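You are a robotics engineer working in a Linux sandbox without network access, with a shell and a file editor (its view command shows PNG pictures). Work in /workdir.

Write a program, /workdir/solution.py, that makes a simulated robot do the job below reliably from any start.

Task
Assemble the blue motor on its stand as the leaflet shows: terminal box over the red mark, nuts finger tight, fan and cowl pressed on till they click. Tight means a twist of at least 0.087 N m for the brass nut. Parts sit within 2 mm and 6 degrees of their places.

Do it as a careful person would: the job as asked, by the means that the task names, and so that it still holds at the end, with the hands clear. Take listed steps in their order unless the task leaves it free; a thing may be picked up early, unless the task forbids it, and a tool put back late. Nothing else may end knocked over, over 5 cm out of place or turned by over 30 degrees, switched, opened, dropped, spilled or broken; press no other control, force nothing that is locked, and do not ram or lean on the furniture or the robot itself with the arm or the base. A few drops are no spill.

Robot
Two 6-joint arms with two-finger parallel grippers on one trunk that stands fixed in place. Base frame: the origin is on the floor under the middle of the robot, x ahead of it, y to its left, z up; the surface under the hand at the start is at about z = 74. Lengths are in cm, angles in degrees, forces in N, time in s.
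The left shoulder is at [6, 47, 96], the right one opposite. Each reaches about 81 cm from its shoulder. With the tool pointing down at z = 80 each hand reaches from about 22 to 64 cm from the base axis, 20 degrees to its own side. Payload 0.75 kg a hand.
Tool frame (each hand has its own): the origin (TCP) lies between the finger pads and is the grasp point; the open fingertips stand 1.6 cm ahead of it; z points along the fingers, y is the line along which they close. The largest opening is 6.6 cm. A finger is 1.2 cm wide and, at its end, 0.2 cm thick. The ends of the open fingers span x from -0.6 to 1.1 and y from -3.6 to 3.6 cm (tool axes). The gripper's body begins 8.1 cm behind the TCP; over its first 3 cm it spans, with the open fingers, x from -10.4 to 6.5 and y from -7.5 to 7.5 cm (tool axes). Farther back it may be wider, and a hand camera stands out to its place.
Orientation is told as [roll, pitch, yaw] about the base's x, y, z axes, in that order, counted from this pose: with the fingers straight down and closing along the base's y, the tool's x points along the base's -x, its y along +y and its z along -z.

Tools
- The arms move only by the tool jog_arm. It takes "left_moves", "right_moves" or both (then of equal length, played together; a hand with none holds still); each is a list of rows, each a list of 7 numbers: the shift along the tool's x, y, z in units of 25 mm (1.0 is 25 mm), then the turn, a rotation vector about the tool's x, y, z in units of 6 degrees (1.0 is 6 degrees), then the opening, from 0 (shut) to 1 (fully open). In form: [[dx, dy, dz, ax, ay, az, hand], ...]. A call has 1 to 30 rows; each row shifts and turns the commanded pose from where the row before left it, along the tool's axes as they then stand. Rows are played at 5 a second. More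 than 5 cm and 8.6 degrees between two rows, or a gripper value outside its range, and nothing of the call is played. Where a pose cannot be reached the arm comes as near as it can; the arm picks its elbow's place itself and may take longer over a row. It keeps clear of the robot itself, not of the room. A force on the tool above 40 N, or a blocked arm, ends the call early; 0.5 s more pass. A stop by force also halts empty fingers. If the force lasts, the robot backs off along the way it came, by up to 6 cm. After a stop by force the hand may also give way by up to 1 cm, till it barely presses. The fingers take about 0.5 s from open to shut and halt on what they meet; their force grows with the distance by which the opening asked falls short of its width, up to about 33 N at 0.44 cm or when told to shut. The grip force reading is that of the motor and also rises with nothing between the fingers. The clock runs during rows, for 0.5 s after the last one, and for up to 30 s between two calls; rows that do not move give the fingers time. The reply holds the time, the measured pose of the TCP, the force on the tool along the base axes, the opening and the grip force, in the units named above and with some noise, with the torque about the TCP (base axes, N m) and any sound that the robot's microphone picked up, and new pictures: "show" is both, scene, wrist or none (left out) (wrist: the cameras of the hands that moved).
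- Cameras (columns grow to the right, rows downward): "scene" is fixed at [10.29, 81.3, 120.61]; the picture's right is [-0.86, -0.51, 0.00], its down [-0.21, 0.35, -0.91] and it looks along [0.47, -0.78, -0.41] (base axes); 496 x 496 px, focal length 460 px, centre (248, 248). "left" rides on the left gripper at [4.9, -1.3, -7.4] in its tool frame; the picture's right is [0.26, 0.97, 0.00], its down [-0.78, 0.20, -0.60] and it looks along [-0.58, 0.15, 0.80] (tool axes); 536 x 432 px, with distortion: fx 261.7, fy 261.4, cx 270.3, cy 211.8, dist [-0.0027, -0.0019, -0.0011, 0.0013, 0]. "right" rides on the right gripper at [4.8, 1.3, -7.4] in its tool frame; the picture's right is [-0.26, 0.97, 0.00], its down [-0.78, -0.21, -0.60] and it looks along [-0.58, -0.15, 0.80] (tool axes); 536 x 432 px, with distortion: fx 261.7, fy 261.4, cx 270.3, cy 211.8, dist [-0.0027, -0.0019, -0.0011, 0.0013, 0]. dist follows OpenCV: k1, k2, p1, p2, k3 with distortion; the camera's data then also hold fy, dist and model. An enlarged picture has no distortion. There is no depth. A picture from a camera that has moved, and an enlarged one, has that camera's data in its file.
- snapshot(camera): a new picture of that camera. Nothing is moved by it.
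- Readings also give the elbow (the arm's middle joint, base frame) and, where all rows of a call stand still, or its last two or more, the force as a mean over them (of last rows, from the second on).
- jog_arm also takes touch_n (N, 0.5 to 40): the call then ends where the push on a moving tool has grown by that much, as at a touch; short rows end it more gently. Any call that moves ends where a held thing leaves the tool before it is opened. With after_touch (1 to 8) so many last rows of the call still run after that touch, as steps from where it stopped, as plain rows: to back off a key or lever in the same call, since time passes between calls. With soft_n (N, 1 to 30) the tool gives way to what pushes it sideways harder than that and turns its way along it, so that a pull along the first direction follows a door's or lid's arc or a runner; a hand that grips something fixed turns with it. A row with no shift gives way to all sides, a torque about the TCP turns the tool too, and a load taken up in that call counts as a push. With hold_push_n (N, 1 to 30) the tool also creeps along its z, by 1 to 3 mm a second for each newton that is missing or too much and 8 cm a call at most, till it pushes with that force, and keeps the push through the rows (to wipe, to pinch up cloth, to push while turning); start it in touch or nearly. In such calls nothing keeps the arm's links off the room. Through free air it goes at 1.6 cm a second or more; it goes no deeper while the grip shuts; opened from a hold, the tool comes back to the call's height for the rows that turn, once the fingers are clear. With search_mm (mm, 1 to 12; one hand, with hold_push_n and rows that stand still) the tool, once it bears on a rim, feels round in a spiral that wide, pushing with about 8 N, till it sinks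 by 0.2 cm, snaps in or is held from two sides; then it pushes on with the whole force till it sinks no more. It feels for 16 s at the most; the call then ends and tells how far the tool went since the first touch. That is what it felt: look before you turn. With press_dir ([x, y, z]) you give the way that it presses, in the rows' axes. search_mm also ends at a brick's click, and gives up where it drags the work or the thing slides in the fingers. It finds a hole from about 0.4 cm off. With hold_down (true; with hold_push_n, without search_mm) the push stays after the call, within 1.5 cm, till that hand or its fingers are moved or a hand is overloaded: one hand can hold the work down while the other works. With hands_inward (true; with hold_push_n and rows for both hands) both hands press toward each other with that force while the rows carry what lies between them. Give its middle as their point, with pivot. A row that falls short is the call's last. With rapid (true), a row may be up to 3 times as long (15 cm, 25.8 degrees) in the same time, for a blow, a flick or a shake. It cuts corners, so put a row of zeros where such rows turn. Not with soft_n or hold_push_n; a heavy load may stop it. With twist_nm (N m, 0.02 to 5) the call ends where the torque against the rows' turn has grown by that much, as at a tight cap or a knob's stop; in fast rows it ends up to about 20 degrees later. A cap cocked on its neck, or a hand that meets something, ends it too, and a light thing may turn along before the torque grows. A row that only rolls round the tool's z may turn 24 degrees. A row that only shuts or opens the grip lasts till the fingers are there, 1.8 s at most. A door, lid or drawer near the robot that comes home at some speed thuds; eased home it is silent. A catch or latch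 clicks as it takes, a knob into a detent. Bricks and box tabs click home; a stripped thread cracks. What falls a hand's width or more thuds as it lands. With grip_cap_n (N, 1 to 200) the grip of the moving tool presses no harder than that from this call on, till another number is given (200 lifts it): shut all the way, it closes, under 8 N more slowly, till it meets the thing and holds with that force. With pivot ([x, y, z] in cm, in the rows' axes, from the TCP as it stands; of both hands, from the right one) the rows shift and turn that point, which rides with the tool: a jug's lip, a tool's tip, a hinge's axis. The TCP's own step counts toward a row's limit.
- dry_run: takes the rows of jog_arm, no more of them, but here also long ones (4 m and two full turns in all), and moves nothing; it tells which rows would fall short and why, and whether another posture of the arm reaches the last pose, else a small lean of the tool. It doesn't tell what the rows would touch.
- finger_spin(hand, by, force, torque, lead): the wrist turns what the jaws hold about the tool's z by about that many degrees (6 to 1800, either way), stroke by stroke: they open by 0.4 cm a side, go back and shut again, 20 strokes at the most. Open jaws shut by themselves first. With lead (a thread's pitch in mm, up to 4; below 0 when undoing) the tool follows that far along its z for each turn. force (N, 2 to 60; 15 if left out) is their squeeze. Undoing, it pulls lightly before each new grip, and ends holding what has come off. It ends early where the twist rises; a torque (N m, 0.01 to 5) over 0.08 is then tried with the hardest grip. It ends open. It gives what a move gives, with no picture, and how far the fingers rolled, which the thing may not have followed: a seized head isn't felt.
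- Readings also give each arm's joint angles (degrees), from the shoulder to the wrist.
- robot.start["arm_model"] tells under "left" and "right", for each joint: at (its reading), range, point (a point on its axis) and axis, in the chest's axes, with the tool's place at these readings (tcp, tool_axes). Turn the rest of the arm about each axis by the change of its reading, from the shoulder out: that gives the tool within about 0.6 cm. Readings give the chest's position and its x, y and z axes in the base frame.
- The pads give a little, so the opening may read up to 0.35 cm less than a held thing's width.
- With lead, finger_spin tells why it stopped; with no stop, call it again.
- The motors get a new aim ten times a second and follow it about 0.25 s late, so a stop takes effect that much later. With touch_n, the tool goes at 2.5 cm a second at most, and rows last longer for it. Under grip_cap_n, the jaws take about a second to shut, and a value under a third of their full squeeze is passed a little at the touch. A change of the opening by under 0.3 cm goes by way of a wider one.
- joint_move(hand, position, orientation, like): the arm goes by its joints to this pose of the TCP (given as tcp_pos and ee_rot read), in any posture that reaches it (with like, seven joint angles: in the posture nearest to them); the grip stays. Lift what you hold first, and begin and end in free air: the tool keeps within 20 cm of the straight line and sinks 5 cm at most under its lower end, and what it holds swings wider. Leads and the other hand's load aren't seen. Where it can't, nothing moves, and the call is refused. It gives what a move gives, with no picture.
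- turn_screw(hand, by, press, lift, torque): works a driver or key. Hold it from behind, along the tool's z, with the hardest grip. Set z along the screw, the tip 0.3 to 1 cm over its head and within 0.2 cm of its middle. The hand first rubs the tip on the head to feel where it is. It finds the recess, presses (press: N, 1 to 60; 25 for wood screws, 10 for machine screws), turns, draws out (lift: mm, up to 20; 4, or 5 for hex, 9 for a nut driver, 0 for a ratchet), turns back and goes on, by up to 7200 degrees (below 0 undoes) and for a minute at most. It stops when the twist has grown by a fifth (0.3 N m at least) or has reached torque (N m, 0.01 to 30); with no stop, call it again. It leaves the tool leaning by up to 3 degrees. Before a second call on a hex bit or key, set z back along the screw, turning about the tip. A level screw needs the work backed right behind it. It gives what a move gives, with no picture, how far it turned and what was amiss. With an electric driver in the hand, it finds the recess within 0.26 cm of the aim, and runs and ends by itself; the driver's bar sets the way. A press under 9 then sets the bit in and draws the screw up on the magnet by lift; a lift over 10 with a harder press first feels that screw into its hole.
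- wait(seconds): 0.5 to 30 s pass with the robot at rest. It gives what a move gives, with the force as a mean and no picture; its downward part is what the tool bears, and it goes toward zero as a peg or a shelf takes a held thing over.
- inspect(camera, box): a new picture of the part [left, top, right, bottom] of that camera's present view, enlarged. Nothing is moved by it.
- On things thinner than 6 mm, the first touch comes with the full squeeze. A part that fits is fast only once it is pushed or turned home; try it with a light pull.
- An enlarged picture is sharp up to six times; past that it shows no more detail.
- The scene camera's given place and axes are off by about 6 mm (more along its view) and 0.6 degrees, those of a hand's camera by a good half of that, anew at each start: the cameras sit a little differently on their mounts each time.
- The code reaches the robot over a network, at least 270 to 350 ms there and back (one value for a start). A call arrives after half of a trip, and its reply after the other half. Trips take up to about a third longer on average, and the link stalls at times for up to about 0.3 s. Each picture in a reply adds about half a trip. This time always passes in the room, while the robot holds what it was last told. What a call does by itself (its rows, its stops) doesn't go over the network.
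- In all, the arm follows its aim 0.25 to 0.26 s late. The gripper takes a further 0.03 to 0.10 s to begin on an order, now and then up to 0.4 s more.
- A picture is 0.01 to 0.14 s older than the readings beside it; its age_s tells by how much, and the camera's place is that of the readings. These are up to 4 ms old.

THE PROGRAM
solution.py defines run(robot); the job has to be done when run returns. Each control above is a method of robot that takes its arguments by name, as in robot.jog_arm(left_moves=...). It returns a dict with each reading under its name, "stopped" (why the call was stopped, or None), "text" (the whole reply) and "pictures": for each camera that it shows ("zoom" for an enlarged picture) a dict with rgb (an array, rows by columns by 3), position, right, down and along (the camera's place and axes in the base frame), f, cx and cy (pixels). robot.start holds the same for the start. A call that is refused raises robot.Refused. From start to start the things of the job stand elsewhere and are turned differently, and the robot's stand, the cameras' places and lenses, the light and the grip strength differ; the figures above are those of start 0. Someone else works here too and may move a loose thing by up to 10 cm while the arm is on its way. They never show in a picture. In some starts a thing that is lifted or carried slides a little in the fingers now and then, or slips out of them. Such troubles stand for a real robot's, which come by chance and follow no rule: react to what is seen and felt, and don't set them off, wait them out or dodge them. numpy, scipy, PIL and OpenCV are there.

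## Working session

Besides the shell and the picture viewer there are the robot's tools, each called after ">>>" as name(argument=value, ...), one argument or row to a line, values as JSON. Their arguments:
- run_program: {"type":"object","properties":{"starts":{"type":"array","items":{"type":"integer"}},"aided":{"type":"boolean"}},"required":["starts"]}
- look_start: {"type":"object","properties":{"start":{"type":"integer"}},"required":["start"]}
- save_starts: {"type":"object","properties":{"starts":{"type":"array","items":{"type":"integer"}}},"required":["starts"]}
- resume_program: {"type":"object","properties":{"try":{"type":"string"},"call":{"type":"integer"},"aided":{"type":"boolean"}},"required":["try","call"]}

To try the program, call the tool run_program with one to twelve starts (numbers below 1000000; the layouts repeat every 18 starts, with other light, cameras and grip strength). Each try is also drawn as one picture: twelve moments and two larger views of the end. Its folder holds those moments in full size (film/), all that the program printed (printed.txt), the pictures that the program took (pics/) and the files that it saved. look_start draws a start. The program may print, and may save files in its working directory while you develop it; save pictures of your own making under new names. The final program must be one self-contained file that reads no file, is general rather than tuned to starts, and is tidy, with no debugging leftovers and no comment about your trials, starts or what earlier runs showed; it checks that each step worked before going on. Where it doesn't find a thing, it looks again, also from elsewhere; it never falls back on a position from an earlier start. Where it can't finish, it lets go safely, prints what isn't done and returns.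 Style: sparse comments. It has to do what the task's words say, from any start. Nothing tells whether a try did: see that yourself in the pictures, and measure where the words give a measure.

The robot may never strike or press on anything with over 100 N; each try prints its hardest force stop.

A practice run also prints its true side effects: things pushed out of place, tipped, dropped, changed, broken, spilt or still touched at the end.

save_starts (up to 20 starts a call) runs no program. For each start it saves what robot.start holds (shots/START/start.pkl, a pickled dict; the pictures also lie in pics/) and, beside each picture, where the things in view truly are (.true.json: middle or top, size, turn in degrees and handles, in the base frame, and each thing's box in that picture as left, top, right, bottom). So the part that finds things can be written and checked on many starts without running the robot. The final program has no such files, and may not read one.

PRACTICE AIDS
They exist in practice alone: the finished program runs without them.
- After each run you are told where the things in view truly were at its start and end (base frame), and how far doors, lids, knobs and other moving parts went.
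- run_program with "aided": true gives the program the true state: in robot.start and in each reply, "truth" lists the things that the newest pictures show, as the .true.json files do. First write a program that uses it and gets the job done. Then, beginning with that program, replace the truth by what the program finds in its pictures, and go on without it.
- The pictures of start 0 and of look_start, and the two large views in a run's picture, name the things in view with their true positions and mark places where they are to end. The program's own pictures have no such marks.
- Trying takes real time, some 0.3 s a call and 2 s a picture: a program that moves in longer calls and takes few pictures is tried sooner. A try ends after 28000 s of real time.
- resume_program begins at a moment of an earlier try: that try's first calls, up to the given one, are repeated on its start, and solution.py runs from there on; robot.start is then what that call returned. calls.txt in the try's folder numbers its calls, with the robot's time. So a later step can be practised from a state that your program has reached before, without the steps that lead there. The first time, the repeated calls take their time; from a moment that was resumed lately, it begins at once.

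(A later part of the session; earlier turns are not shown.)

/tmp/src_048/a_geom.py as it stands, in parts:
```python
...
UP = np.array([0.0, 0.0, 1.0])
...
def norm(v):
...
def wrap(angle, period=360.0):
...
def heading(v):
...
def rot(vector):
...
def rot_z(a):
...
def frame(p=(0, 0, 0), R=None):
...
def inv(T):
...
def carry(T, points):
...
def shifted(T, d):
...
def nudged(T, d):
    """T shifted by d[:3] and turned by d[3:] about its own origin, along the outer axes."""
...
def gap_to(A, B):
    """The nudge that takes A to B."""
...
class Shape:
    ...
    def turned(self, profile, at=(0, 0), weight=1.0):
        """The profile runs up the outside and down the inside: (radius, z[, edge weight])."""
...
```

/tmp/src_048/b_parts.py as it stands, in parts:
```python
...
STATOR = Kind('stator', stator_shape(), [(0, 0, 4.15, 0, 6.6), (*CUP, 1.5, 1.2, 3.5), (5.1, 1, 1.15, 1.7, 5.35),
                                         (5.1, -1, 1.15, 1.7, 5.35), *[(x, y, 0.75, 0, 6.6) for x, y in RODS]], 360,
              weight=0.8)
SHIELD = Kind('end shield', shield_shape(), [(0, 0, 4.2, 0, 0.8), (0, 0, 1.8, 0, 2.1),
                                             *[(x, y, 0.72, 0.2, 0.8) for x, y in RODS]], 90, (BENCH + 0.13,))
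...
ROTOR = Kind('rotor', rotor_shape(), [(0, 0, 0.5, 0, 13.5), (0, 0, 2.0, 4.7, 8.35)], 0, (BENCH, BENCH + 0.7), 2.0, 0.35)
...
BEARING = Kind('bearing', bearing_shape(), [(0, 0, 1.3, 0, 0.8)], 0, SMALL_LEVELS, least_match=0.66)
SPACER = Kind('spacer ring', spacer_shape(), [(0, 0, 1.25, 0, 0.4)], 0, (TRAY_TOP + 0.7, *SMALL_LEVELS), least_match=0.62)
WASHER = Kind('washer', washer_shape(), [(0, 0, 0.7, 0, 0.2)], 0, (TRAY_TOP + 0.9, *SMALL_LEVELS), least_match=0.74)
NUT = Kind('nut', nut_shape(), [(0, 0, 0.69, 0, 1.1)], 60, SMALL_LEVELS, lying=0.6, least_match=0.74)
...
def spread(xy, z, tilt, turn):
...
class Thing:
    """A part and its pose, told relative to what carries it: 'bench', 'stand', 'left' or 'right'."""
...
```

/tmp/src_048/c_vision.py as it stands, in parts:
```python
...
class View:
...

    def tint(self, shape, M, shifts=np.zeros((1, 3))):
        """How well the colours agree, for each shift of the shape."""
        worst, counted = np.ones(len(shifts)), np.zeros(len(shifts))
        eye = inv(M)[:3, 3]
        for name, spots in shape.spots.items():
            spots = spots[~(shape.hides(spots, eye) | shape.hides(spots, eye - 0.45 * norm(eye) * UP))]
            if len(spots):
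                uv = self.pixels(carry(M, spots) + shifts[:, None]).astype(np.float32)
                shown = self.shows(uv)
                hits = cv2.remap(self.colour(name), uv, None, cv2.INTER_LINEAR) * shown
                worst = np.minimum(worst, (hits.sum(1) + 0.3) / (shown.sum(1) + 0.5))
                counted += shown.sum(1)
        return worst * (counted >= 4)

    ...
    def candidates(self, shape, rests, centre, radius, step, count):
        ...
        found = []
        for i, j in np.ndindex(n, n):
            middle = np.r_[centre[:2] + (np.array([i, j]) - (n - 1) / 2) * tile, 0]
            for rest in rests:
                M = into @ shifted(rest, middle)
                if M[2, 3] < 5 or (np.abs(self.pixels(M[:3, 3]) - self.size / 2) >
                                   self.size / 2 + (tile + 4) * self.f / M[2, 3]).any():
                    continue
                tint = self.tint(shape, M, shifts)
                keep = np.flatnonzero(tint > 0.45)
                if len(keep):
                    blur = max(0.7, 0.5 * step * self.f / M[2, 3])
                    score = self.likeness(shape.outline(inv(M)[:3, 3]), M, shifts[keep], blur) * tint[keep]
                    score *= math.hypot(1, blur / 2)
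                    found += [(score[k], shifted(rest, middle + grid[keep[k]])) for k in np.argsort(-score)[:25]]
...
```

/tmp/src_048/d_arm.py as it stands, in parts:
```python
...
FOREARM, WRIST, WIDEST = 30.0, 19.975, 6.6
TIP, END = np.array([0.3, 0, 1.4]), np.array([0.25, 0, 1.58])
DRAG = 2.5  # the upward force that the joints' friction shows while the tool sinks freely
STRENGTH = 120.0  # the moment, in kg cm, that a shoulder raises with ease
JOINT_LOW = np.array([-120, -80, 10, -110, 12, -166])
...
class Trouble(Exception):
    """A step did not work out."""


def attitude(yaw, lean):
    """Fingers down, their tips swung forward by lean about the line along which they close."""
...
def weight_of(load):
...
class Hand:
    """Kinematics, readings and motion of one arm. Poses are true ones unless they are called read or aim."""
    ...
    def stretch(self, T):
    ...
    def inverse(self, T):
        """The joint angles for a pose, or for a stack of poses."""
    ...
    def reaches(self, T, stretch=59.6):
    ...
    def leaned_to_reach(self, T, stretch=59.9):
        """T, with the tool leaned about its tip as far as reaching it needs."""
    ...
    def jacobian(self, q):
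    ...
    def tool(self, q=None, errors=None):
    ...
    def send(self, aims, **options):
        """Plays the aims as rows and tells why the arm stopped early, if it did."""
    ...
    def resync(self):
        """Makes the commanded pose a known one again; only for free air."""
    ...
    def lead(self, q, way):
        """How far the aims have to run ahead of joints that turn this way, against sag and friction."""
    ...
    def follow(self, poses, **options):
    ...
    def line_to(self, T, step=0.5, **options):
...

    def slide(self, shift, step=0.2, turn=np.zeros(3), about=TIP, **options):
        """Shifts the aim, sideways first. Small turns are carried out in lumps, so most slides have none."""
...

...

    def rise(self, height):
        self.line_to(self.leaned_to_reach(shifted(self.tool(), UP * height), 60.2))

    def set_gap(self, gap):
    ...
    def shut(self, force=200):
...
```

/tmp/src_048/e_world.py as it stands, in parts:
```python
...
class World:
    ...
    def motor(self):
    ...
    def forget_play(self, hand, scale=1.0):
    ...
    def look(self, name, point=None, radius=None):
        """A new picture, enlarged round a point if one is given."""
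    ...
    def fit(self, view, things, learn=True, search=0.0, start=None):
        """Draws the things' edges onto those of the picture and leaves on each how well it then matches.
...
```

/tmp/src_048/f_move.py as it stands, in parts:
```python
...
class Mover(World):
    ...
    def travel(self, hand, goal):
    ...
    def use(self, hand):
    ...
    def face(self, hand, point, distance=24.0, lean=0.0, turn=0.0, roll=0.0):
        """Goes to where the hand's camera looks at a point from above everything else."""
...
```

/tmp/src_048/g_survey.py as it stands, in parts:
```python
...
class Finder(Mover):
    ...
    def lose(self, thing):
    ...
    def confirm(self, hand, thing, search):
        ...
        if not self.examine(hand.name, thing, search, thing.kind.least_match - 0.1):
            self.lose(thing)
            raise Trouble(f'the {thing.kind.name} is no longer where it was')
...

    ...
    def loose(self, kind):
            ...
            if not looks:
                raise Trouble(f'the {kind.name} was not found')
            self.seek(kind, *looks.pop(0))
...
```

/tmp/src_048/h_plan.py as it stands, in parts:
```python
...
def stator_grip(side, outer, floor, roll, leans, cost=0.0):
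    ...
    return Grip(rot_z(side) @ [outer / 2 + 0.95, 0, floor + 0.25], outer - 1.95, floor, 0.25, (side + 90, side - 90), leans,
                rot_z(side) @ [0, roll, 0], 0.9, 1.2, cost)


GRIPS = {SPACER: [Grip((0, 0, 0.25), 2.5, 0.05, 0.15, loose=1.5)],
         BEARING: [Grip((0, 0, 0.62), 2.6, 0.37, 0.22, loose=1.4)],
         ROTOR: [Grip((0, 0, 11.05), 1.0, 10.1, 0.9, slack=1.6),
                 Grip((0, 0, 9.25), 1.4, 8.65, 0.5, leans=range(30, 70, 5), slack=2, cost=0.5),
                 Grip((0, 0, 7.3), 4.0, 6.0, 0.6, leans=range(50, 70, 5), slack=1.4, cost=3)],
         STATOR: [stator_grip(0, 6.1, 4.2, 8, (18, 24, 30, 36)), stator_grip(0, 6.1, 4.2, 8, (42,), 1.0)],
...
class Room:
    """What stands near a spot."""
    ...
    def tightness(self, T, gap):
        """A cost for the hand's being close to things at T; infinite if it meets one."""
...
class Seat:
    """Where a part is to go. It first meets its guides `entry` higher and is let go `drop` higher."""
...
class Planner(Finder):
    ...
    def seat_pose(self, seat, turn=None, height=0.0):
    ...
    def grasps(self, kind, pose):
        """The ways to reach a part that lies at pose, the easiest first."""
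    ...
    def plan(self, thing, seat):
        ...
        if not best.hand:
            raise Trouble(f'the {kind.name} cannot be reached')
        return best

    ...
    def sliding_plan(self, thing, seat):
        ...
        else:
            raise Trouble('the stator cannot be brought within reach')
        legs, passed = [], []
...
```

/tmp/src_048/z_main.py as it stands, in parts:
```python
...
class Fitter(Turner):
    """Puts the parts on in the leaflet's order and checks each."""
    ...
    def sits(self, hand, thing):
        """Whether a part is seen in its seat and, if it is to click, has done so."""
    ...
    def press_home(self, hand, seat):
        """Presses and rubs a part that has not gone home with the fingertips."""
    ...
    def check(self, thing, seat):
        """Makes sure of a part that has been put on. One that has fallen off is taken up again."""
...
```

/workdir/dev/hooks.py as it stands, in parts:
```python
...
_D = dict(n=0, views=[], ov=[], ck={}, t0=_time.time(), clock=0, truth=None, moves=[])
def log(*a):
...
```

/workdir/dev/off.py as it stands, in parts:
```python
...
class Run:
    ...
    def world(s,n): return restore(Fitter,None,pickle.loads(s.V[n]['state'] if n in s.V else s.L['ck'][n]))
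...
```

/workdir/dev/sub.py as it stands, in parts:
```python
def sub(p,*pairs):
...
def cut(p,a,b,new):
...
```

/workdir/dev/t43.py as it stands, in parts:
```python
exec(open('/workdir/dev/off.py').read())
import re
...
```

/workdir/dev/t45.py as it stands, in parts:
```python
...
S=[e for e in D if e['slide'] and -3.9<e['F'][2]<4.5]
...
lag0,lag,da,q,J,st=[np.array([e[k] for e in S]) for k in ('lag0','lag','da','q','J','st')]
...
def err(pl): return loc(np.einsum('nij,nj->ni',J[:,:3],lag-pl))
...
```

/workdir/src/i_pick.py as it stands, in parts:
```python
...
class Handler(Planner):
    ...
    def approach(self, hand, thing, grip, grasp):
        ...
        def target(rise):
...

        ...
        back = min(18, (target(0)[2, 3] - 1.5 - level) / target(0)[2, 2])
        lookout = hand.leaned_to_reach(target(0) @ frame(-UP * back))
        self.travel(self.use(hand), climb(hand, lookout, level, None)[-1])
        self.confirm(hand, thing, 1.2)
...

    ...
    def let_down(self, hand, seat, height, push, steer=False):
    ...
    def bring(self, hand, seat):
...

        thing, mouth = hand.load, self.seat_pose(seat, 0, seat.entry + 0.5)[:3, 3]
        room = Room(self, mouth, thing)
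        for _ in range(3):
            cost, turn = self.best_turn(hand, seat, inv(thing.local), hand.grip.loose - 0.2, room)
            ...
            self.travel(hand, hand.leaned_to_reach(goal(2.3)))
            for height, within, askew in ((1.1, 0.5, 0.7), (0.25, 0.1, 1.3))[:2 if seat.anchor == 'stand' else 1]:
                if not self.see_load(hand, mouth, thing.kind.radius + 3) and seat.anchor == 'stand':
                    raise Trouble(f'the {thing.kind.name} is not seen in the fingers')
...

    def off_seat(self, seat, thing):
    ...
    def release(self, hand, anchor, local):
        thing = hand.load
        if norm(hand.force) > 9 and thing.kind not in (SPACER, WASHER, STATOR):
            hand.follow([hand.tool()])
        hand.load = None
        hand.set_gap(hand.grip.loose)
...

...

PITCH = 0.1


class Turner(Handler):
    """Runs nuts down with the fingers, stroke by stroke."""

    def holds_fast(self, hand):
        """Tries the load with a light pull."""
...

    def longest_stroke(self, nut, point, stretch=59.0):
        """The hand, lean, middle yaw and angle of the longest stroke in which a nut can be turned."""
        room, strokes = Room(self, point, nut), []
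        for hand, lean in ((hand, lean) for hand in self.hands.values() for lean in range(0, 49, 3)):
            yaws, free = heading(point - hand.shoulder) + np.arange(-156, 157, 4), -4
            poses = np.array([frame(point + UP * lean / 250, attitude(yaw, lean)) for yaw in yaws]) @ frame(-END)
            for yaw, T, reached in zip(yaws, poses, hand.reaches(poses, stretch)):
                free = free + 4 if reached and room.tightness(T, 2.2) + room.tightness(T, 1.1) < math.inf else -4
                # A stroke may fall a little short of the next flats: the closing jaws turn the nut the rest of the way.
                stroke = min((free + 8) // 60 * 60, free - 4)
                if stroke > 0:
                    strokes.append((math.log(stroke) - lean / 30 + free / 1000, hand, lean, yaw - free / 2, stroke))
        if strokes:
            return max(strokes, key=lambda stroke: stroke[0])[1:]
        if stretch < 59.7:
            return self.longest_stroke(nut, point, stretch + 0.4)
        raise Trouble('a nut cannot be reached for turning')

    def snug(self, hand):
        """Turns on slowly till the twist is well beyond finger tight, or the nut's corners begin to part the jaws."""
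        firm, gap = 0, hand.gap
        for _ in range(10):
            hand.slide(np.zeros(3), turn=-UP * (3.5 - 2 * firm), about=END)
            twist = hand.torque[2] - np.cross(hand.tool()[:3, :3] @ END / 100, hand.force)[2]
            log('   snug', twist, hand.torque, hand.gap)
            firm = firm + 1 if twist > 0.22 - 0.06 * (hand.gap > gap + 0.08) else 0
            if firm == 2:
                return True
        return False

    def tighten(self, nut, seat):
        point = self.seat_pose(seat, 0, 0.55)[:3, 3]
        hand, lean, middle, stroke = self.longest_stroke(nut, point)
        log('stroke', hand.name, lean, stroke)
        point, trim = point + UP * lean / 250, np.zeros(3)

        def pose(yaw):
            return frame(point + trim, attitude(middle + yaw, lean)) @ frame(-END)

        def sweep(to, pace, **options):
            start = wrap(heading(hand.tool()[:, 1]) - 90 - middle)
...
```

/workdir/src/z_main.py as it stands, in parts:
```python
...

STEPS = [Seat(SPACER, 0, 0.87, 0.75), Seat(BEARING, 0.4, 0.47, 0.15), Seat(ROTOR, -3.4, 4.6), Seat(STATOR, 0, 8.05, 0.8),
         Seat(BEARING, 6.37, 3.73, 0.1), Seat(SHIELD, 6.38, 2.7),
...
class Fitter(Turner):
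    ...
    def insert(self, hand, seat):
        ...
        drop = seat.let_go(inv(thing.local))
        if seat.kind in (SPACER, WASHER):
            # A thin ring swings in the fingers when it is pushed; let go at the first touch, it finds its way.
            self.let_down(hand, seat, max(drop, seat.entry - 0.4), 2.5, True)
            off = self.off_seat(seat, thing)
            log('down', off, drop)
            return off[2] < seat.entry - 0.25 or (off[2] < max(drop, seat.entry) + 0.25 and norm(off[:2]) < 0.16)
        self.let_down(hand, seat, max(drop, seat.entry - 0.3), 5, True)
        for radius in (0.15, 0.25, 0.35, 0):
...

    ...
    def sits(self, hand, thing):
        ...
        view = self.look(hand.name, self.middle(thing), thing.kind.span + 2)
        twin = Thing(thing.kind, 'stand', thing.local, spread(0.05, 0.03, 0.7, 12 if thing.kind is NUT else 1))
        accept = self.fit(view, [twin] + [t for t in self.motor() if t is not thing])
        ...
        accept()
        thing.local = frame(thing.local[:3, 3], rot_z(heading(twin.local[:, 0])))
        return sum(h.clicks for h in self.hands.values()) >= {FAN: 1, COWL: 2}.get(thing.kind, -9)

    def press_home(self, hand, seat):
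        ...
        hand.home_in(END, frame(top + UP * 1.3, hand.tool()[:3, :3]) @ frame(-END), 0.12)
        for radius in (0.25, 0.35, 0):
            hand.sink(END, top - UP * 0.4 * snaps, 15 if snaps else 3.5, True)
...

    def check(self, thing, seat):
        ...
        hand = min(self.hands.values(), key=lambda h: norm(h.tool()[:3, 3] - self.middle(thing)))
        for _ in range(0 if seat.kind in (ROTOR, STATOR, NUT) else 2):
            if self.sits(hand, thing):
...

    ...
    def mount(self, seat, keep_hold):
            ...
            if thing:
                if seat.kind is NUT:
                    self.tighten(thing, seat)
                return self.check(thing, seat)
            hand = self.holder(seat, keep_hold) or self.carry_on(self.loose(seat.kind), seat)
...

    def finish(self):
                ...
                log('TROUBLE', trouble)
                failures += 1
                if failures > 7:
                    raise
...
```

```bash
cd /workdir
head -11 dev/t44.py > dev/t45.py && cat >> dev/t45.py <<'E'
Ji=np.linalg.inv(J)
heavy=np.array([e['F'][2]<-2.5 for e in S])
def model(g,b1,b2):
    m=q[:,1]/100; o=0*m
    mid=np.c_[o,-.75-m,o-.45,o,o-.15,o]; wid=np.c_[.12+o,b1+m,b2+o,.07+o,.08+o,.2+o]
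    l=lag0-mid
    l=l-g*np.einsum('nij,nj->ni',Ji[:,:,3:],np.linalg.solve(Ji[:,3:,3:],l[:,3:,None])[...,0])
    return lag0-l+np.clip(l+da,np.minimum(-wid,l),np.maximum(wid,l))
for p in ((0,.4,.25),(.8,.4,.25),(.8,.3,.25),(.8,.5,.25),(.8,.4,.32),(.8,.4,.4)):
    E=err(model(*p)); print(p,*[np.sqrt(np.mean(E[(st>=lo)&(st<hi)&~heavy]**2,0)) for lo,hi in ((0,48),(48,54),(54,57),(57,61))],E[~heavy].mean(0))
E=err(model(.8,.4,.3))
for i in np.argsort(-abs(E[:,2])*~heavy)[:14]: print(S[i]['run'][2:3],S[i]['run'][-2:],S[i]['n'],'%.1f'%st[i],E[i],lag0[i,[1,2,4]],lag[i,[1,2,4]],da[i,1:3],S[i]['F'])
E
python dev/t45.py
```

```text
(0, 0.4, 0.25) [0.1  0.04 0.09] [0.08 0.05 0.15] [0.08 0.04 0.18] [0.08 0.04 0.24] [-0.01 -0.    0.01]
(0.8, 0.4, 0.25) [0.09 0.04 0.09] [0.07 0.04 0.15] [0.07 0.04 0.17] [0.07 0.04 0.24] [-0.   -0.    0.01]
(0.8, 0.3, 0.25) [0.09 0.04 0.09] [0.07 0.04 0.14] [0.07 0.04 0.16] [0.07 0.04 0.23] [-0.01 -0.   -0.01]
(0.8, 0.5, 0.25) [0.09 0.04 0.1 ] [0.08 0.04 0.18] [0.07 0.04 0.19] [0.08 0.04 0.25] [ 0.   -0.    0.03]
(0.8, 0.4, 0.32) [0.09 0.04 0.09] [0.07 0.04 0.15] [0.07 0.04 0.17] [0.08 0.04 0.23] [ 0.   -0.    0.02]
(0.8, 0.4, 0.4) [0.1  0.04 0.1 ] [0.08 0.04 0.15] [0.08 0.04 0.17] [0.08 0.04 0.23] [ 0.02 -0.    0.03]
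7 19 138 59.3 [-0.29  0.01 -1.38] [-1.4  -0.21 -0.15] [-0.22 -0.75  0.24] [-0.47  2.55] [-2.  2.  4.]
7 19 114 59.3 [-0.36 -0.01 -1.32] [-0.84  0.17 -0.5 ] [-0.47  0.11 -0.22] [-0.97  4.31] [ 1. -1.  2.]
8 37 486 58.4 [-0.06 -0.06 -1.23] [-2.08  0.37 -0.62] [-0.76 -0.6   0.04] [-0.27  1.35] [ 1. -0. -0.]
8 38 512 58.6 [-0.01  0.07 -1.13] [-0.79 -1.6   0.74] [-0.38 -0.7  -0.1 ] [-0.58  2.9 ] [-4.  3.  1.]
8 42 455 58.0 [-0.11  0.1  -1.03] [-1.04 -0.3  -0.17] [-0.58  0.1  -0.5 ] [-0.47  2.88] [-3.  1.  1.]
7 24 160 57.7 [ 0.05 -0.05 -0.9 ] [-1.96 -0.87  0.12] [-0.5  -1.35  0.6 ] [-0.14  1.85] [ 2. -1. -1.]
8 37 480 58.4 [-0.01 -0.19 -0.86] [-2.04  0.09 -0.64] [-1.11 -0.45 -0.22] [-0.22  1.04] [-4.  5. -1.]
7 20 278 56.0 [-0.02  0.12 -0.84] [-2.37 -0.57 -0.04] [-1.13 -0.86  0.  ] [0.05 1.14] [ 0.  1. -1.]
7 19 126 59.3 [-0.17 -0.04 -0.77] [-1.11 -0.87  0.23] [-0.2  -1.04  0.49] [-0.1   1.78] [ 2. -2.  3.]
7 27 90 58.8 [-0.21  0.07 -0.75] [-2.28 -0.88  0.09] [-1.76  0.02 -0.28] [-0.19  1.5 ] [  9. -10.   0.]
8 36 185 57.8 [ 0.04 -0.03 -0.74] [-1.29 -0.28 -0.05] [-0.45 -0.91 -0.12] [-0.19  0.93] [-11.   8.   1.]
7 19 100 59.3 [-0.14 -0.04 -0.69] [-0.89  0.03 -0.38] [-0.44 -0.93  0.34] [-0.74  3.78] [ 3. -4.  2.]
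8 46 159 58.3 [-0.01  0.06 -0.69] [-1.76 -0.39 -0.26] [-0.72 -0.35 -0.47] [0.27 0.96] [-0.  2.  3.]
8 44 122 55.8 [-0.01 -0.01 -0.66] [-1.78 -0.47 -0.05] [-0.81 -0.57 -0.21] [0.1  1.08] [ 0. -0.  0.]
```

```bash
cd /workdir && cat > /tmp/e.py <<'E'
exec(open('/workdir/dev/sub.py').read())
cut('d_arm.py','    def slide(self, shift','    def rise(self','''    def allowance(self, shift):
        """The shift of the aim that first takes up the joints' slack and then moves the tool by this much."""
        J, weight, middle = self.jacobian(self.q), weight_of(self.load), self.lead(self.q, 0)
        into, lag = np.linalg.inv(J), self.inverse(self.aim) - self.q - middle
        lag -= 0.8 * (weight < 0.5) * into[:, 3:] @ np.linalg.solve(into[3:, 3:], lag[3:])
        band = self.lead(self.q, np.array([1, 0.8, 0.55, 0.5, 0.4, 1])) - middle
        low, high, total = np.minimum(-band - lag, 0), np.maximum(band - lag, 0), np.array(shift, float)
        for _ in range(60):
            total += 0.2 * (shift + TRUST * J[:3] @ np.clip(into[:, :3] @ total, low, high) - total)
        return total

    def slide(self, shift, step=0.2, turn=np.zeros(3), about=TIP, **options):
        """Shifts the tool, sideways first. Small turns are carried out in lumps, so most slides have none."""
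        parts = np.linspace(0, 1, max(2, math.ceil(norm(shift) / step)) + 1)[1:]
        start, back = self.aim @ frame(about), frame(-about)
        moves = [np.r_[shift, turn] * np.minimum(np.array([2, 2, 1, 2, 2, 2]) * u, 1) for u in (*parts, 1)]
        return self.send([nudged(start, np.r_[self.allowance(move[:3]), move[3:]]) @ back for move in moves], **options)

    def lower(self, point, goal, within, askew):
        """Brings a point of the tool down to where it is at the goal, in ever shorter legs, steering on the readings."""
        free = self.force[2]
        for _ in range(9):
            off = gap_to(self.tool() @ frame(point), goal @ frame(point))
            log('   off', rot_z(-heading(goal[:3, 3] - self.shoulder)) @ off[:3], off[3:], self.force[2])
            if self.force[2] > max(free + 7, 7 - 3 * weight_of(self.load)) or off[2] > 0.2:
                break
            if off[2] > -0.12 and norm(off[:2]) < within:
                break
            far = off[2] < -0.45
            shift = np.r_[0.85 * off[:2], min(off[2] * (0.6 if far else 0.9), 0)]
            if self.slide(shift, turn=off[3:] * (far and norm(off[3:]) > askew), about=point):
                break
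        return carry(goal, point) - carry(self.tool(), point)

    def home_in(self, point, goal, within, askew=math.inf):
        """Lowers the tool to the goal, and does it over again from a little higher if it ends beside it."""
        for _ in range(2):
            off = self.lower(point, goal, within, askew)
            if norm(off[:2]) < within:
                return off
            self.line_to(shifted(self.tool(), UP * 1.0))
        return self.lower(point, goal, within, askew)

    def sink(self, point, goal, push, steer=False):
        """Lets a point of the tool down to the goal's height, or till it presses with that force or a click is heard."""
        clicks, push = self.clicks, push + DRAG - 2 * weight_of(self.load)
        for _ in range(25):
            off, missing = goal - carry(self.tool(), point), push - self.force[2]
            log('   sink', off, self.force)
            if off[2] > -0.08 or missing < 0 or self.clicks > clicks:
                break
            leg = np.clip(min(-off[2], missing / 8), 0.2, 0.3 if steer else 1.0)
            if self.slide(np.r_[0.6 * steer * off[:2], -leg], 0.3):
                break

    def stir(self, radius):
        """Circles from the wrist out to the radius and back, so that a part that rests on a rim slips in."""
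        turns, wrist, most = np.linspace(0, 1, 25)[1:], self.aim @ frame(-WRIST * UP), math.degrees(radius / WRIST) + 0.15
        self.send([wrist @ frame(R=rot(rot_z(1440 * u)[:, 0] * most * math.sin(math.pi * u) ** 0.5)) @ frame(WRIST * UP)
                   for u in (*turns, 1)])

''')
sub('d_arm.py',"STRENGTH = 120.0","TRUST = 0.85\nSTRENGTH = 120.0")
sub('h_plan.py',"0.9, 1.2, cost)","ahead=0.9, slack=1.2, loose=0.9, cost=cost)")
E
python /tmp/e.py; cat > dev/x15.py <<'E'
def experiment(robot, w):
    global TRUST
    w = Fitter(robot); h = w.hands['left']; rng = np.random.default_rng(1)
    Rz = rot_z(-25); d = Rz[:, 0]
    for r in (44, 53, 55.5, 56.7):
        goal = frame(np.r_[(h.shoulder + d * r)[:2], 90.5], attitude(-25, 0))
        for k in range(8):
            TRUST = (0, 0.85)[k % 2]
            h.line_to(shifted(goal, UP * 4 - d * 3), 1.5)
            if k % 2 == 0: h.resync()
            h.line_to(shifted(goal, UP * 2.3 + np.r_[rng.normal(0, .15, 2), 0]), 1)
            n0 = _D['n']; h.home_in(TIP, shifted(goal, UP * 1.1), 0.5, 0.7)
            a = h.home_in(TIP, shifted(goal, UP * .25), 0.06, 1.3); n1 = _D['n']
            g = carry(goal, TIP) - UP * .3; h.sink(TIP, g, 5, True); b = g - carry(h.tool(), TIP)
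            log('RES', r, TRUST, n1 - n0, Rz.T @ a, _D['n'] - n1, Rz.T @ b)
E
python build.py dev/x15.py && echo built
```

```text
2140 lines
built
```

>>> run_program(
  starts=[4],
  aided=true,
)

```text
start 4: the program ran to its end; ended at 579 s after 353 calls; force stops 0; side effects: none; picture: runs/050_start4/film.png
truly, at the start (base frame, cm): rotor middle [45.7, 30.3, 80.7], turned -137.0 degrees; spacer ring middle [32.2, 43.7, 75.9], turned -78.0 degrees; ball bearing middle [33.0, 37.7, 75.4], turned -78.0 degrees; ball bearing middle [34.2, 31.8, 75.4], turned -78.0 degrees; stator middle [45.7, -6.6, 77.3], turned 56.0 degrees; end shield middle [28.5, 10.2, 75.1], turned -34.0 degrees; run capacitor middle [28.4, -4.9, 76.6], turned 180.0 degrees; tie rod washer middle [35.7, 45.6, 76.0], turned -78.0 degrees; tie rod washer middle [36.7, 40.9, 76.0], turned -78.0 degrees; tie rod washer middle [37.6, 36.2, 76.0], turned -78.0 degrees; tie rod washer middle [38.6, 31.5, 76.0], turned -78.0 degrees; cooling fan middle [51.1, 41.8, 75.0], turned -102.0 degrees; fan cowl middle [54.4, -25.3, 76.1], turned -66.0 degrees; brass nut middle [27.9, 44.0, 75.5], turned -78.0 degrees; brass nut middle [28.8, 39.3, 75.5], turned -61.0 degrees; brass nut middle [29.8, 34.6, 75.5], turned -44.0 degrees
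truly, at the end (base frame, cm): rotor middle [45.7, 30.3, 80.7], turned -137.0 degrees; spacer ring middle [32.2, 43.7, 75.9], turned -78.0 degrees; ball bearing middle [33.0, 37.7, 75.4], turned -78.0 degrees; ball bearing middle [34.2, 31.8, 75.4], turned -78.0 degrees; stator middle [45.7, -6.6, 77.3], turned 56.0 degrees; end shield middle [28.5, 10.2, 75.1], turned -34.0 degrees; run capacitor middle [28.4, -4.9, 76.6], turned 180.0 degrees; tie rod washer middle [35.7, 45.6, 76.0], turned -78.0 degrees; tie rod washer middle [36.7, 40.9, 76.0], turned -78.0 degrees; tie rod washer middle [37.6, 36.2, 76.0], turned -78.0 degrees; tie rod washer middle [38.6, 31.5, 76.0], turned -78.0 degrees; cooling fan middle [51.1, 41.8, 75.0], turned -102.0 degrees; fan cowl middle [54.4, -25.3, 76.1], turned -66.0 degrees; brass nut middle [27.9, 44.0, 75.5], turned -78.0 degrees; brass nut middle [28.8, 39.3, 75.5], turned -61.0 degrees; brass nut middle [29.8, 34.6, 75.5], turned -44.0 degrees
```

```bash
cd /workdir && grep RES runs/050_start4/log.txt | sort -k3,3n -k4,4n -s | cut -d' ' -f3- | paste - - | cut -c1-150
```

```text
44 0 18 [ 0.05 -0.04 -0.02] 5 [0.02 0.04 0.06]	44 0 6 [0.02 0.04 0.11] 3 [-0.06  0.04  0.1 ]
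44 0 6 [ 0.   -0.01 -0.04] 2 [-0.01  0.    0.06]	44 0 5 [-0.01  0.01 -0.01] 2 [0.06 0.02 0.  ]
44 0.85 5 [ 0.   -0.   -0.08] 1 [ 0.    0.02 -0.06]	44 0.85 5 [-0.04  0.01 -0.06] 2 [-0.02  0.02  0.  ]
44 0.85 6 [0.   0.02 0.02] 2 [ 0.    0.   -0.01]	44 0.85 5 [ 0.02  0.   -0.03] 2 [-0.06  0.02  0.04]
53 0 6 [-0.02 -0.02  0.01] 2 [-0.08 -0.02 -0.02]	53 0 5 [ 0.02 -0.04  0.03] 4 [ 0.03 -0.01  0.19]
53 0 6 [ 0.02 -0.03  0.17] 2 [-0.09 -0.01  0.11]	53 0 5 [-0.01  0.01 -0.1 ] 2 [-0.03  0.   -0.08]
53 0.85 5 [-0.01  0.01  0.01] 2 [-0.09 -0.03  0.  ]	53 0.85 9 [-0.03  0.01  0.15] 2 [ 0.   -0.    0.13]
53 0.85 6 [ 0.04 -0.01  0.06] 2 [ 0.08 -0.03  0.28]	53 0.85 5 [ 0.04 -0.01  0.15] 2 [ 0.06 -0.01  0.19]
55.50 0 5 [0.02 0.03 0.01] 3 [-0.07  0.05 -0.02]	55.50 0 4 [ 0.04 -0.02  0.04] 2 [ 0.02 -0.06 -0.01]
55.50 0 6 [0.04 0.03 0.2 ] 2 [-0.02  0.01 -0.05]	55.50 0 4 [ 0.04  0.01 -0.  ] 1 [ 0.15  0.02 -0.01]
55.50 0.85 5 [0.03 0.01 0.18] 2 [-0.01  0.02  0.06]	55.50 0.85 8 [ 0.02 -0.01  0.13] 1 [-0.06 -0.02 -0.05]
55.50 0.85 8 [ 0.05 -0.02  0.22] 1 [ 0.1  -0.02  0.03]	55.50 0.85 6 [-0.02 -0.    0.16] 2 [-0.01  0.03  0.08]
56.70 0 6 [-0.04 -0.03 -0.12] 2 [ 0.   -0.01  0.07]	56.70 0 10 [-0.03  0.05 -0.02] 2 [0.09 0.06 0.4 ]
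56.70 0 6 [ 0.02 -0.01  0.21] 2 [-0.06  0.01 -0.06]	56.70 0 9 [-0.01  0.02 -0.08] 2 [ 0.04 -0.01  0.15]
56.70 0.85 6 [-0.03  0.01 -0.09] 2 [0.14 0.   0.44]	56.70 0.85 13 [-0.01 -0.    0.17] 2 [-0.03 -0.03  0.16]
56.70 0.85 3 [ 0.05  0.02 -0.04] 3 [ 0.   -0.02  0.08]	56.70 0.85 3 [ 0.03 -0.02  0.04] 2 [-0.01 -0.03  0.08]
```

```bash
cd /workdir && cat > /tmp/e.py <<'E'
exec(open('/workdir/dev/sub.py').read())
sub('d_arm.py',"TRUST = 0.85\n","","TRUST * J","0.6 * J",'''    """A step did not work out."""
''','''    """A step did not work out. The graver it is, the less often the step is tried again."""

    def __init__(self, what, gravity=1):
        super().__init__(what)
        self.gravity = gravity
''',"The shift of the aim that first takes up the joints' slack and then moves","The shift of the aim that takes up most of the joints' slack and moves")
sub('c_vision.py','''shifts=np.zeros((1, 3))):
        """How well the colours agree, for each shift of the shape."""''','''shifts=np.zeros((1, 3)), unseen=0.6):
        """How well the colours agree, for each shift of the shape."""''',"return worst * (counted >= 4)","return np.where(counted >= 4, worst, unseen)",
"self.tint(shape, M, shifts)","self.tint(shape, M, shifts, 0)")
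sub('g_survey.py',"raise Trouble(f'the {kind.name} was not found')","raise Trouble(f'the {kind.name} was not found', 5)")
sub('h_plan.py',"cannot be reached')","cannot be reached', 3)","within reach')","within reach', 3)")
sub('i_pick.py',"""        lookout = hand.leaned_to_reach(target(0) @ frame(-UP * back))
""","""        lookout = target(0) @ frame(-UP * back)
        lookout = hand.leaned_to_reach(shifted(lookout, [max(0, 23 - lookout[0, 3]), 0, 0]))
""","""            for height, within, askew in ((1.1, 0.5, 0.7), (0.25, 0.1, 1.3))[:2 if seat.anchor == 'stand' else 1]:
""","""            for height, within, askew in stages:
""","""        room = Room(self, mouth, thing)
        for _ in range(3):""","""        room, stages = Room(self, mouth, thing), [(1.1, 0.5, 0.7)]
        if seat.anchor == 'stand':
            stages += [(0.4, 0.15, 1.3), (0.2, 0.055, 1.3)] if thing.kind.span < 2 else [(0.25, 0.09, 1.3)]
        for _ in range(3):""","""        if norm(hand.force) > 9 and thing.kind not in (SPACER, WASHER, STATOR):
            hand.follow([hand.tool()])
""","""        if hand.force[2] > 7:
            hand.send([shifted(hand.aim, UP * min(0.8, (hand.force[2] - 3) / 15))])
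""")
cut('i_pick.py','    def longest_stroke',None,'''    def longest_stroke(self, nut, point, stretch=59.0):
        """The hand, lean, middle yaw and angle of the longest stroke in which a nut can be turned."""
        room, strokes = Room(self, point, nut), []
        for hand, lean in ((hand, lean) for hand in self.hands.values() for lean in range(0, 49, 3)):
            yaws, free = heading(point - hand.shoulder) + np.arange(-156, 157, 4), -4
            poses = np.array([frame(point, attitude(yaw, lean)) for yaw in yaws]) @ frame(-nut_pinch(lean))
            for yaw, T, reached in zip(yaws, poses, hand.reaches(poses, stretch)):
                free = free + 4 if reached and room.tightness(T, 2.2) + room.tightness(T, 1.1) < math.inf else -4
                # A stroke may fall a little short of the next flats: the closing jaws turn the nut the rest of the way.
                stroke = min((free + 8) // 60 * 60, free - 4)
                if stroke >= 48:
                    strokes.append((math.log(stroke) - lean / 30 + free / 1000, hand, lean, yaw - free / 2, stroke))
        if strokes:
            return max(strokes, key=lambda stroke: stroke[0])[1:]
        if stretch < 59.7:
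            return self.longest_stroke(nut, point, stretch + 0.4)
        raise Trouble('a nut cannot be reached for turning', 5)

    def see_nut(self, hand, nut, seat):
        """Measures how high a nut stands on its rod and how it is turned; False if it is not seen."""
        self.forget_play(hand, 2.5)
        view = self.look(hand.name, self.middle(nut), 4)
        self.fit(view, sorted(self.motor(), key=lambda t: t.kind is not SHIELD), search=0.5)()
        twins = [Thing(NUT, 'stand', frame(seat.point + UP * height, rot_z(turn)), spread(0.03, 0.15, 0.5, 10))
                 for height in (0, 0.3, 0.6) for turn in (0, 20, 40)]
        for twin in twins:
            self.fit(view, [twin], learn=False)()
        best = max(twins, key=lambda twin: twin.match * (twin.tint > 0.45))
        log('NUT', best.match, best.tint, best.local[:3, 3] - seat.point, heading(best.local[:, 0]))
        if best.match > 0.6:
            nut.local = frame([*seat.point[:2], best.local[2, 3]], rot_z(heading(best.local[:, 0])))
        return best.match > 0.6

    def snug(self, hand, pinch, gap, angle):
        """Turns on slowly, by the angle at most, till the nut resists so much that its corners part the jaws."""
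        easy = 0
        for _ in range(int(angle / 3.5)):
            hand.slide(np.zeros(3), turn=-UP * 3.5, about=pinch)
            twist = hand.torque[2] - np.cross(hand.tool()[:3, :3] @ pinch / 100, hand.force)[2]
            gap, easy = min(gap, hand.gap), easy + 1 if twist < 0.07 else 0
            log('   snug', twist, hand.torque, hand.gap)
            if twist > 0.125 and hand.gap > gap + (0.03 if twist > 0.24 else 0.065):
                return True
            if easy == 3 or gap < 0.8:
                break
        return False

    def tighten(self, nut, seat):
        point, trim = self.seat_pose(seat, 0, 0.55)[:3, 3], np.zeros(3)
        hand, lean, middle, stroke = self.longest_stroke(nut, point)
        log('stroke', hand.name, lean, stroke)
        pinch = nut_pinch(lean)

        def pose(angle):
            return frame(point + trim, attitude(middle + angle, lean)) @ frame(-pinch)

        def yaw():
            return wrap(heading(hand.tool()[:, 1]) - 90 - middle)

        def sweep(to, pace, **options):
            angles = np.linspace(yaw(), to, math.ceil(abs(to - yaw()) / pace) + 1)[1:]
            return hand.follow([pose(angle) for angle in angles], rapid=pace > 8, **options)

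        hand.opening = 2.3 / WIDEST
        self.travel(self.use(hand), shifted(pose(0), UP * 2.5))
        if not self.see_nut(hand, nut, seat):
            self.face(hand, point, 20, 10, 30)
            if not self.see_nut(hand, nut, seat):
                self.lose(nut)
            raise Trouble('a nut is not seen on its rod')
        hand.home_in(pinch, pose(0), 0.3, 1.5)
        left, flats = self.off_seat(seat, nut)[2] / PITCH * 360, heading(self.pose(nut)[:, 0]) + 30 - middle
        stopped = tight = False
        while not tight and left > -900:
            start = stroke / 2 - max(0, (stroke / 2 - flats + 16 * (not stopped)) % 60 - 16 * (not stopped))
            sweep(start, 24 - lean / 3)
            off = point - carry(hand.tool(), pinch)
            trim += 0.6 * off
            if norm(off) > 0.3:
                hand.slide(off)
            hand.shut()
            gap = hand.gap
            if gap < 0.8:
                break
            if left > stroke + 300:
                sweep(-stroke / 2, 22 - lean / 3)
            else:
                stopped = left < -300 or sweep(-stroke / 2, 8, twist_nm=0.13)
            log('   turned', left, start, off, point - carry(hand.tool(), pinch), gap, hand.gap, hand.torque, hand.force)
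            tight = stopped and self.snug(hand, pinch, gap, min(70, yaw() + stroke / 2 + 5))
            flats, left = yaw(), left - max(start - yaw(), 30)
            hand.set_gap(2.3)
        hand.set_gap(2.3)
        self.travel(hand, shifted(pose(yaw() / 2), UP * 2.5))
        if not (tight and self.see_nut(hand, nut, seat) and self.off_seat(seat, nut)[2] < 0.2):
            raise Trouble('a nut is not tight', 2)
''')
sub('i_pick.py','''PITCH = 0.1
''','''PITCH = 0.1


def nut_pinch(lean):
    """The point of the tool that goes onto a nut's middle; leaning fingers reach further over it."""
    return END - attitude(0, lean).T @ [lean / 130, 0, lean / 250]
''')
cut('z_main.py','        if seat.kind in (SPACER, WASHER):','        self.let_down(hand, seat, max(drop, seat.entry - 0.3)','''        if seat.kind in (SPACER, WASHER):
            # A thin ring swings in the fingers when it is pushed; let go right over its guide, it finds its way.
            off = self.off_seat(seat, thing)
            log('down', off, drop)
            return off[2] < seat.entry + 0.4 and norm(off[:2]) < 0.08
''')
cut('z_main.py','        for _ in range(0 if seat.kind in (ROTOR','        self.lose(thing)','''        above = hand.tool()
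        for presses in range(1 if seat.kind in (ROTOR, STATOR) else 3):
            if presses:
                self.travel(hand, above)
                self.press_home(hand, seat)
            if self.sits(hand, thing):
                return
            self.face(hand, self.middle(thing), 20, 10, 30)
            if self.sits(hand, thing):
                return
''')
sub('z_main.py','''                if seat.kind is NUT:
                    self.tighten(thing, seat)
                return self.check(thing, seat)''','''                return self.tighten(thing, seat) if seat.kind is NUT else self.check(thing, seat)''',
"spread(0.05, 0.03, 0.7, 12 if thing.kind is NUT else 1)","spread(0.05, 0.03, 0.7, 1)",
"        thing.local = frame(thing.local[:3, 3], rot_z(heading(twin.local[:, 0])))\n","",
"failures += 1\n                if failures > 7:","failures += trouble.gravity\n                if failures > 9:",
"for radius in (0.25, 0.35, 0):","for radius in (0.3, 0.45, 0):","Seat(BEARING, 0.4, 0.47, 0.15)","Seat(BEARING, 0.4, 0.47, 0.22)")
E
cat dev/sub.py; python /tmp/e.py; tail -5 src/i_pick.py
```

```text
def sub(p,*pairs):
    p='/workdir/src/'+p; s=open(p).read()
    for a,b in zip(pairs[::2],pairs[1::2]):
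        assert a in s,(p,a); s=s.replace(a,b)
    open(p,'w').write(s)
def cut(p,a,b,new):
    p='/workdir/src/'+p; s=open(p).read(); i=s.index(a); j=s.index(b,i+1) if b else len(s)
    open(p,'w').write(s[:i]+new+s[j:])
            hand.set_gap(2.3)
        hand.set_gap(2.3)
        self.travel(hand, shifted(pose(yaw() / 2), UP * 2.5))
        if not (tight and self.see_nut(hand, nut, seat) and self.off_seat(seat, nut)[2] < 0.2):
            raise Trouble('a nut is not tight', 2)
```

```bash
cd /workdir && cat > /tmp/m.py <<'E'
exec(open('/workdir/dev/off.py').read())
R=Run('048_start36'); n=max(R.L['ck']); w=R.world(n)
for t in w.things: print(t.kind.name,t.anchor,w.pose(t)[:3,3],w.pose(t)[:3,2] if t.kind is ROTOR else '')
print(w.pose(w.stand)[:3,3],w.bench)
r=[t for t in w.things if t.kind is ROTOR][0]; P=w.pose(r); room=Room(w,P[:3,3],r)
G=w.grasps(ROTOR,P); print(len(G))
for g in G[:8]: print(g.cost,g.hand.name,GRIPS[ROTOR].index(g.grip),(P@g.grasp)[:3,2],room.tightness(P@g.grasp,g.grip.gap))
E
python /tmp/m.py; ls runs/048_start36/film | tail -3
```

```text
stator bench [63.97 -5.95 74.09] 
cowl bench [ 48.46 -17.77  73.93] 
end shield bench [ 61.2  -21.01  74.3 ] 
wooden block bench [72.44 22.28 74.  ] 
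capacitor bench [48.5  17.73 74.  ] 
bearing bench [51.3  34.13 75.01] 
spacer ring stand [59.7   8.18 78.08] 
fan bench [74.3  40.6  73.99] 
nut bench [46.36 25.49 75.01] 
nut bench [47.1  33.48 75.01] 
nut bench [46.87 30.08 75.01] 
washer bench [55.37 31.41 75.9 ] 
washer bench [55.69 36.2  75.9 ] 
washer bench [55.06 26.62 75.9 ] 
nut bench [48.11 39.85 75.  ] 
washer bench [56.01 41.02 75.9 ] 
bearing stand [59.7   8.18 78.48] 
rotor bench [72.91 28.98 75.88] [-0.    1.   -0.01]
[59.7   8.18 78.08] (array([ 37.34, -26.18]), array([78.2 , 44.01]))
8
11.159862080840647 left 1 [ 0.64 -0.43 -0.64] inf
13.478120577820544 left 1 [ 0.61 -0.5  -0.61] inf
14.69504998411837 left 2 [ 0.64 -0.43 -0.64] inf
16.775416351883898 left 2 [ 0.61 -0.5  -0.61] inf
17.101772800137137 left 1 [ 0.58 -0.58 -0.57] inf
20.280147242709436 left 2 [ 0.58 -0.58 -0.57] inf
26.273253613587883 left 1 [ 0.45 -0.43 -0.78] inf
30.34489467400464 left 2 [ 0.45 -0.43 -0.78] inf
09_317s.png
10_392s.png
11_478s.png
```

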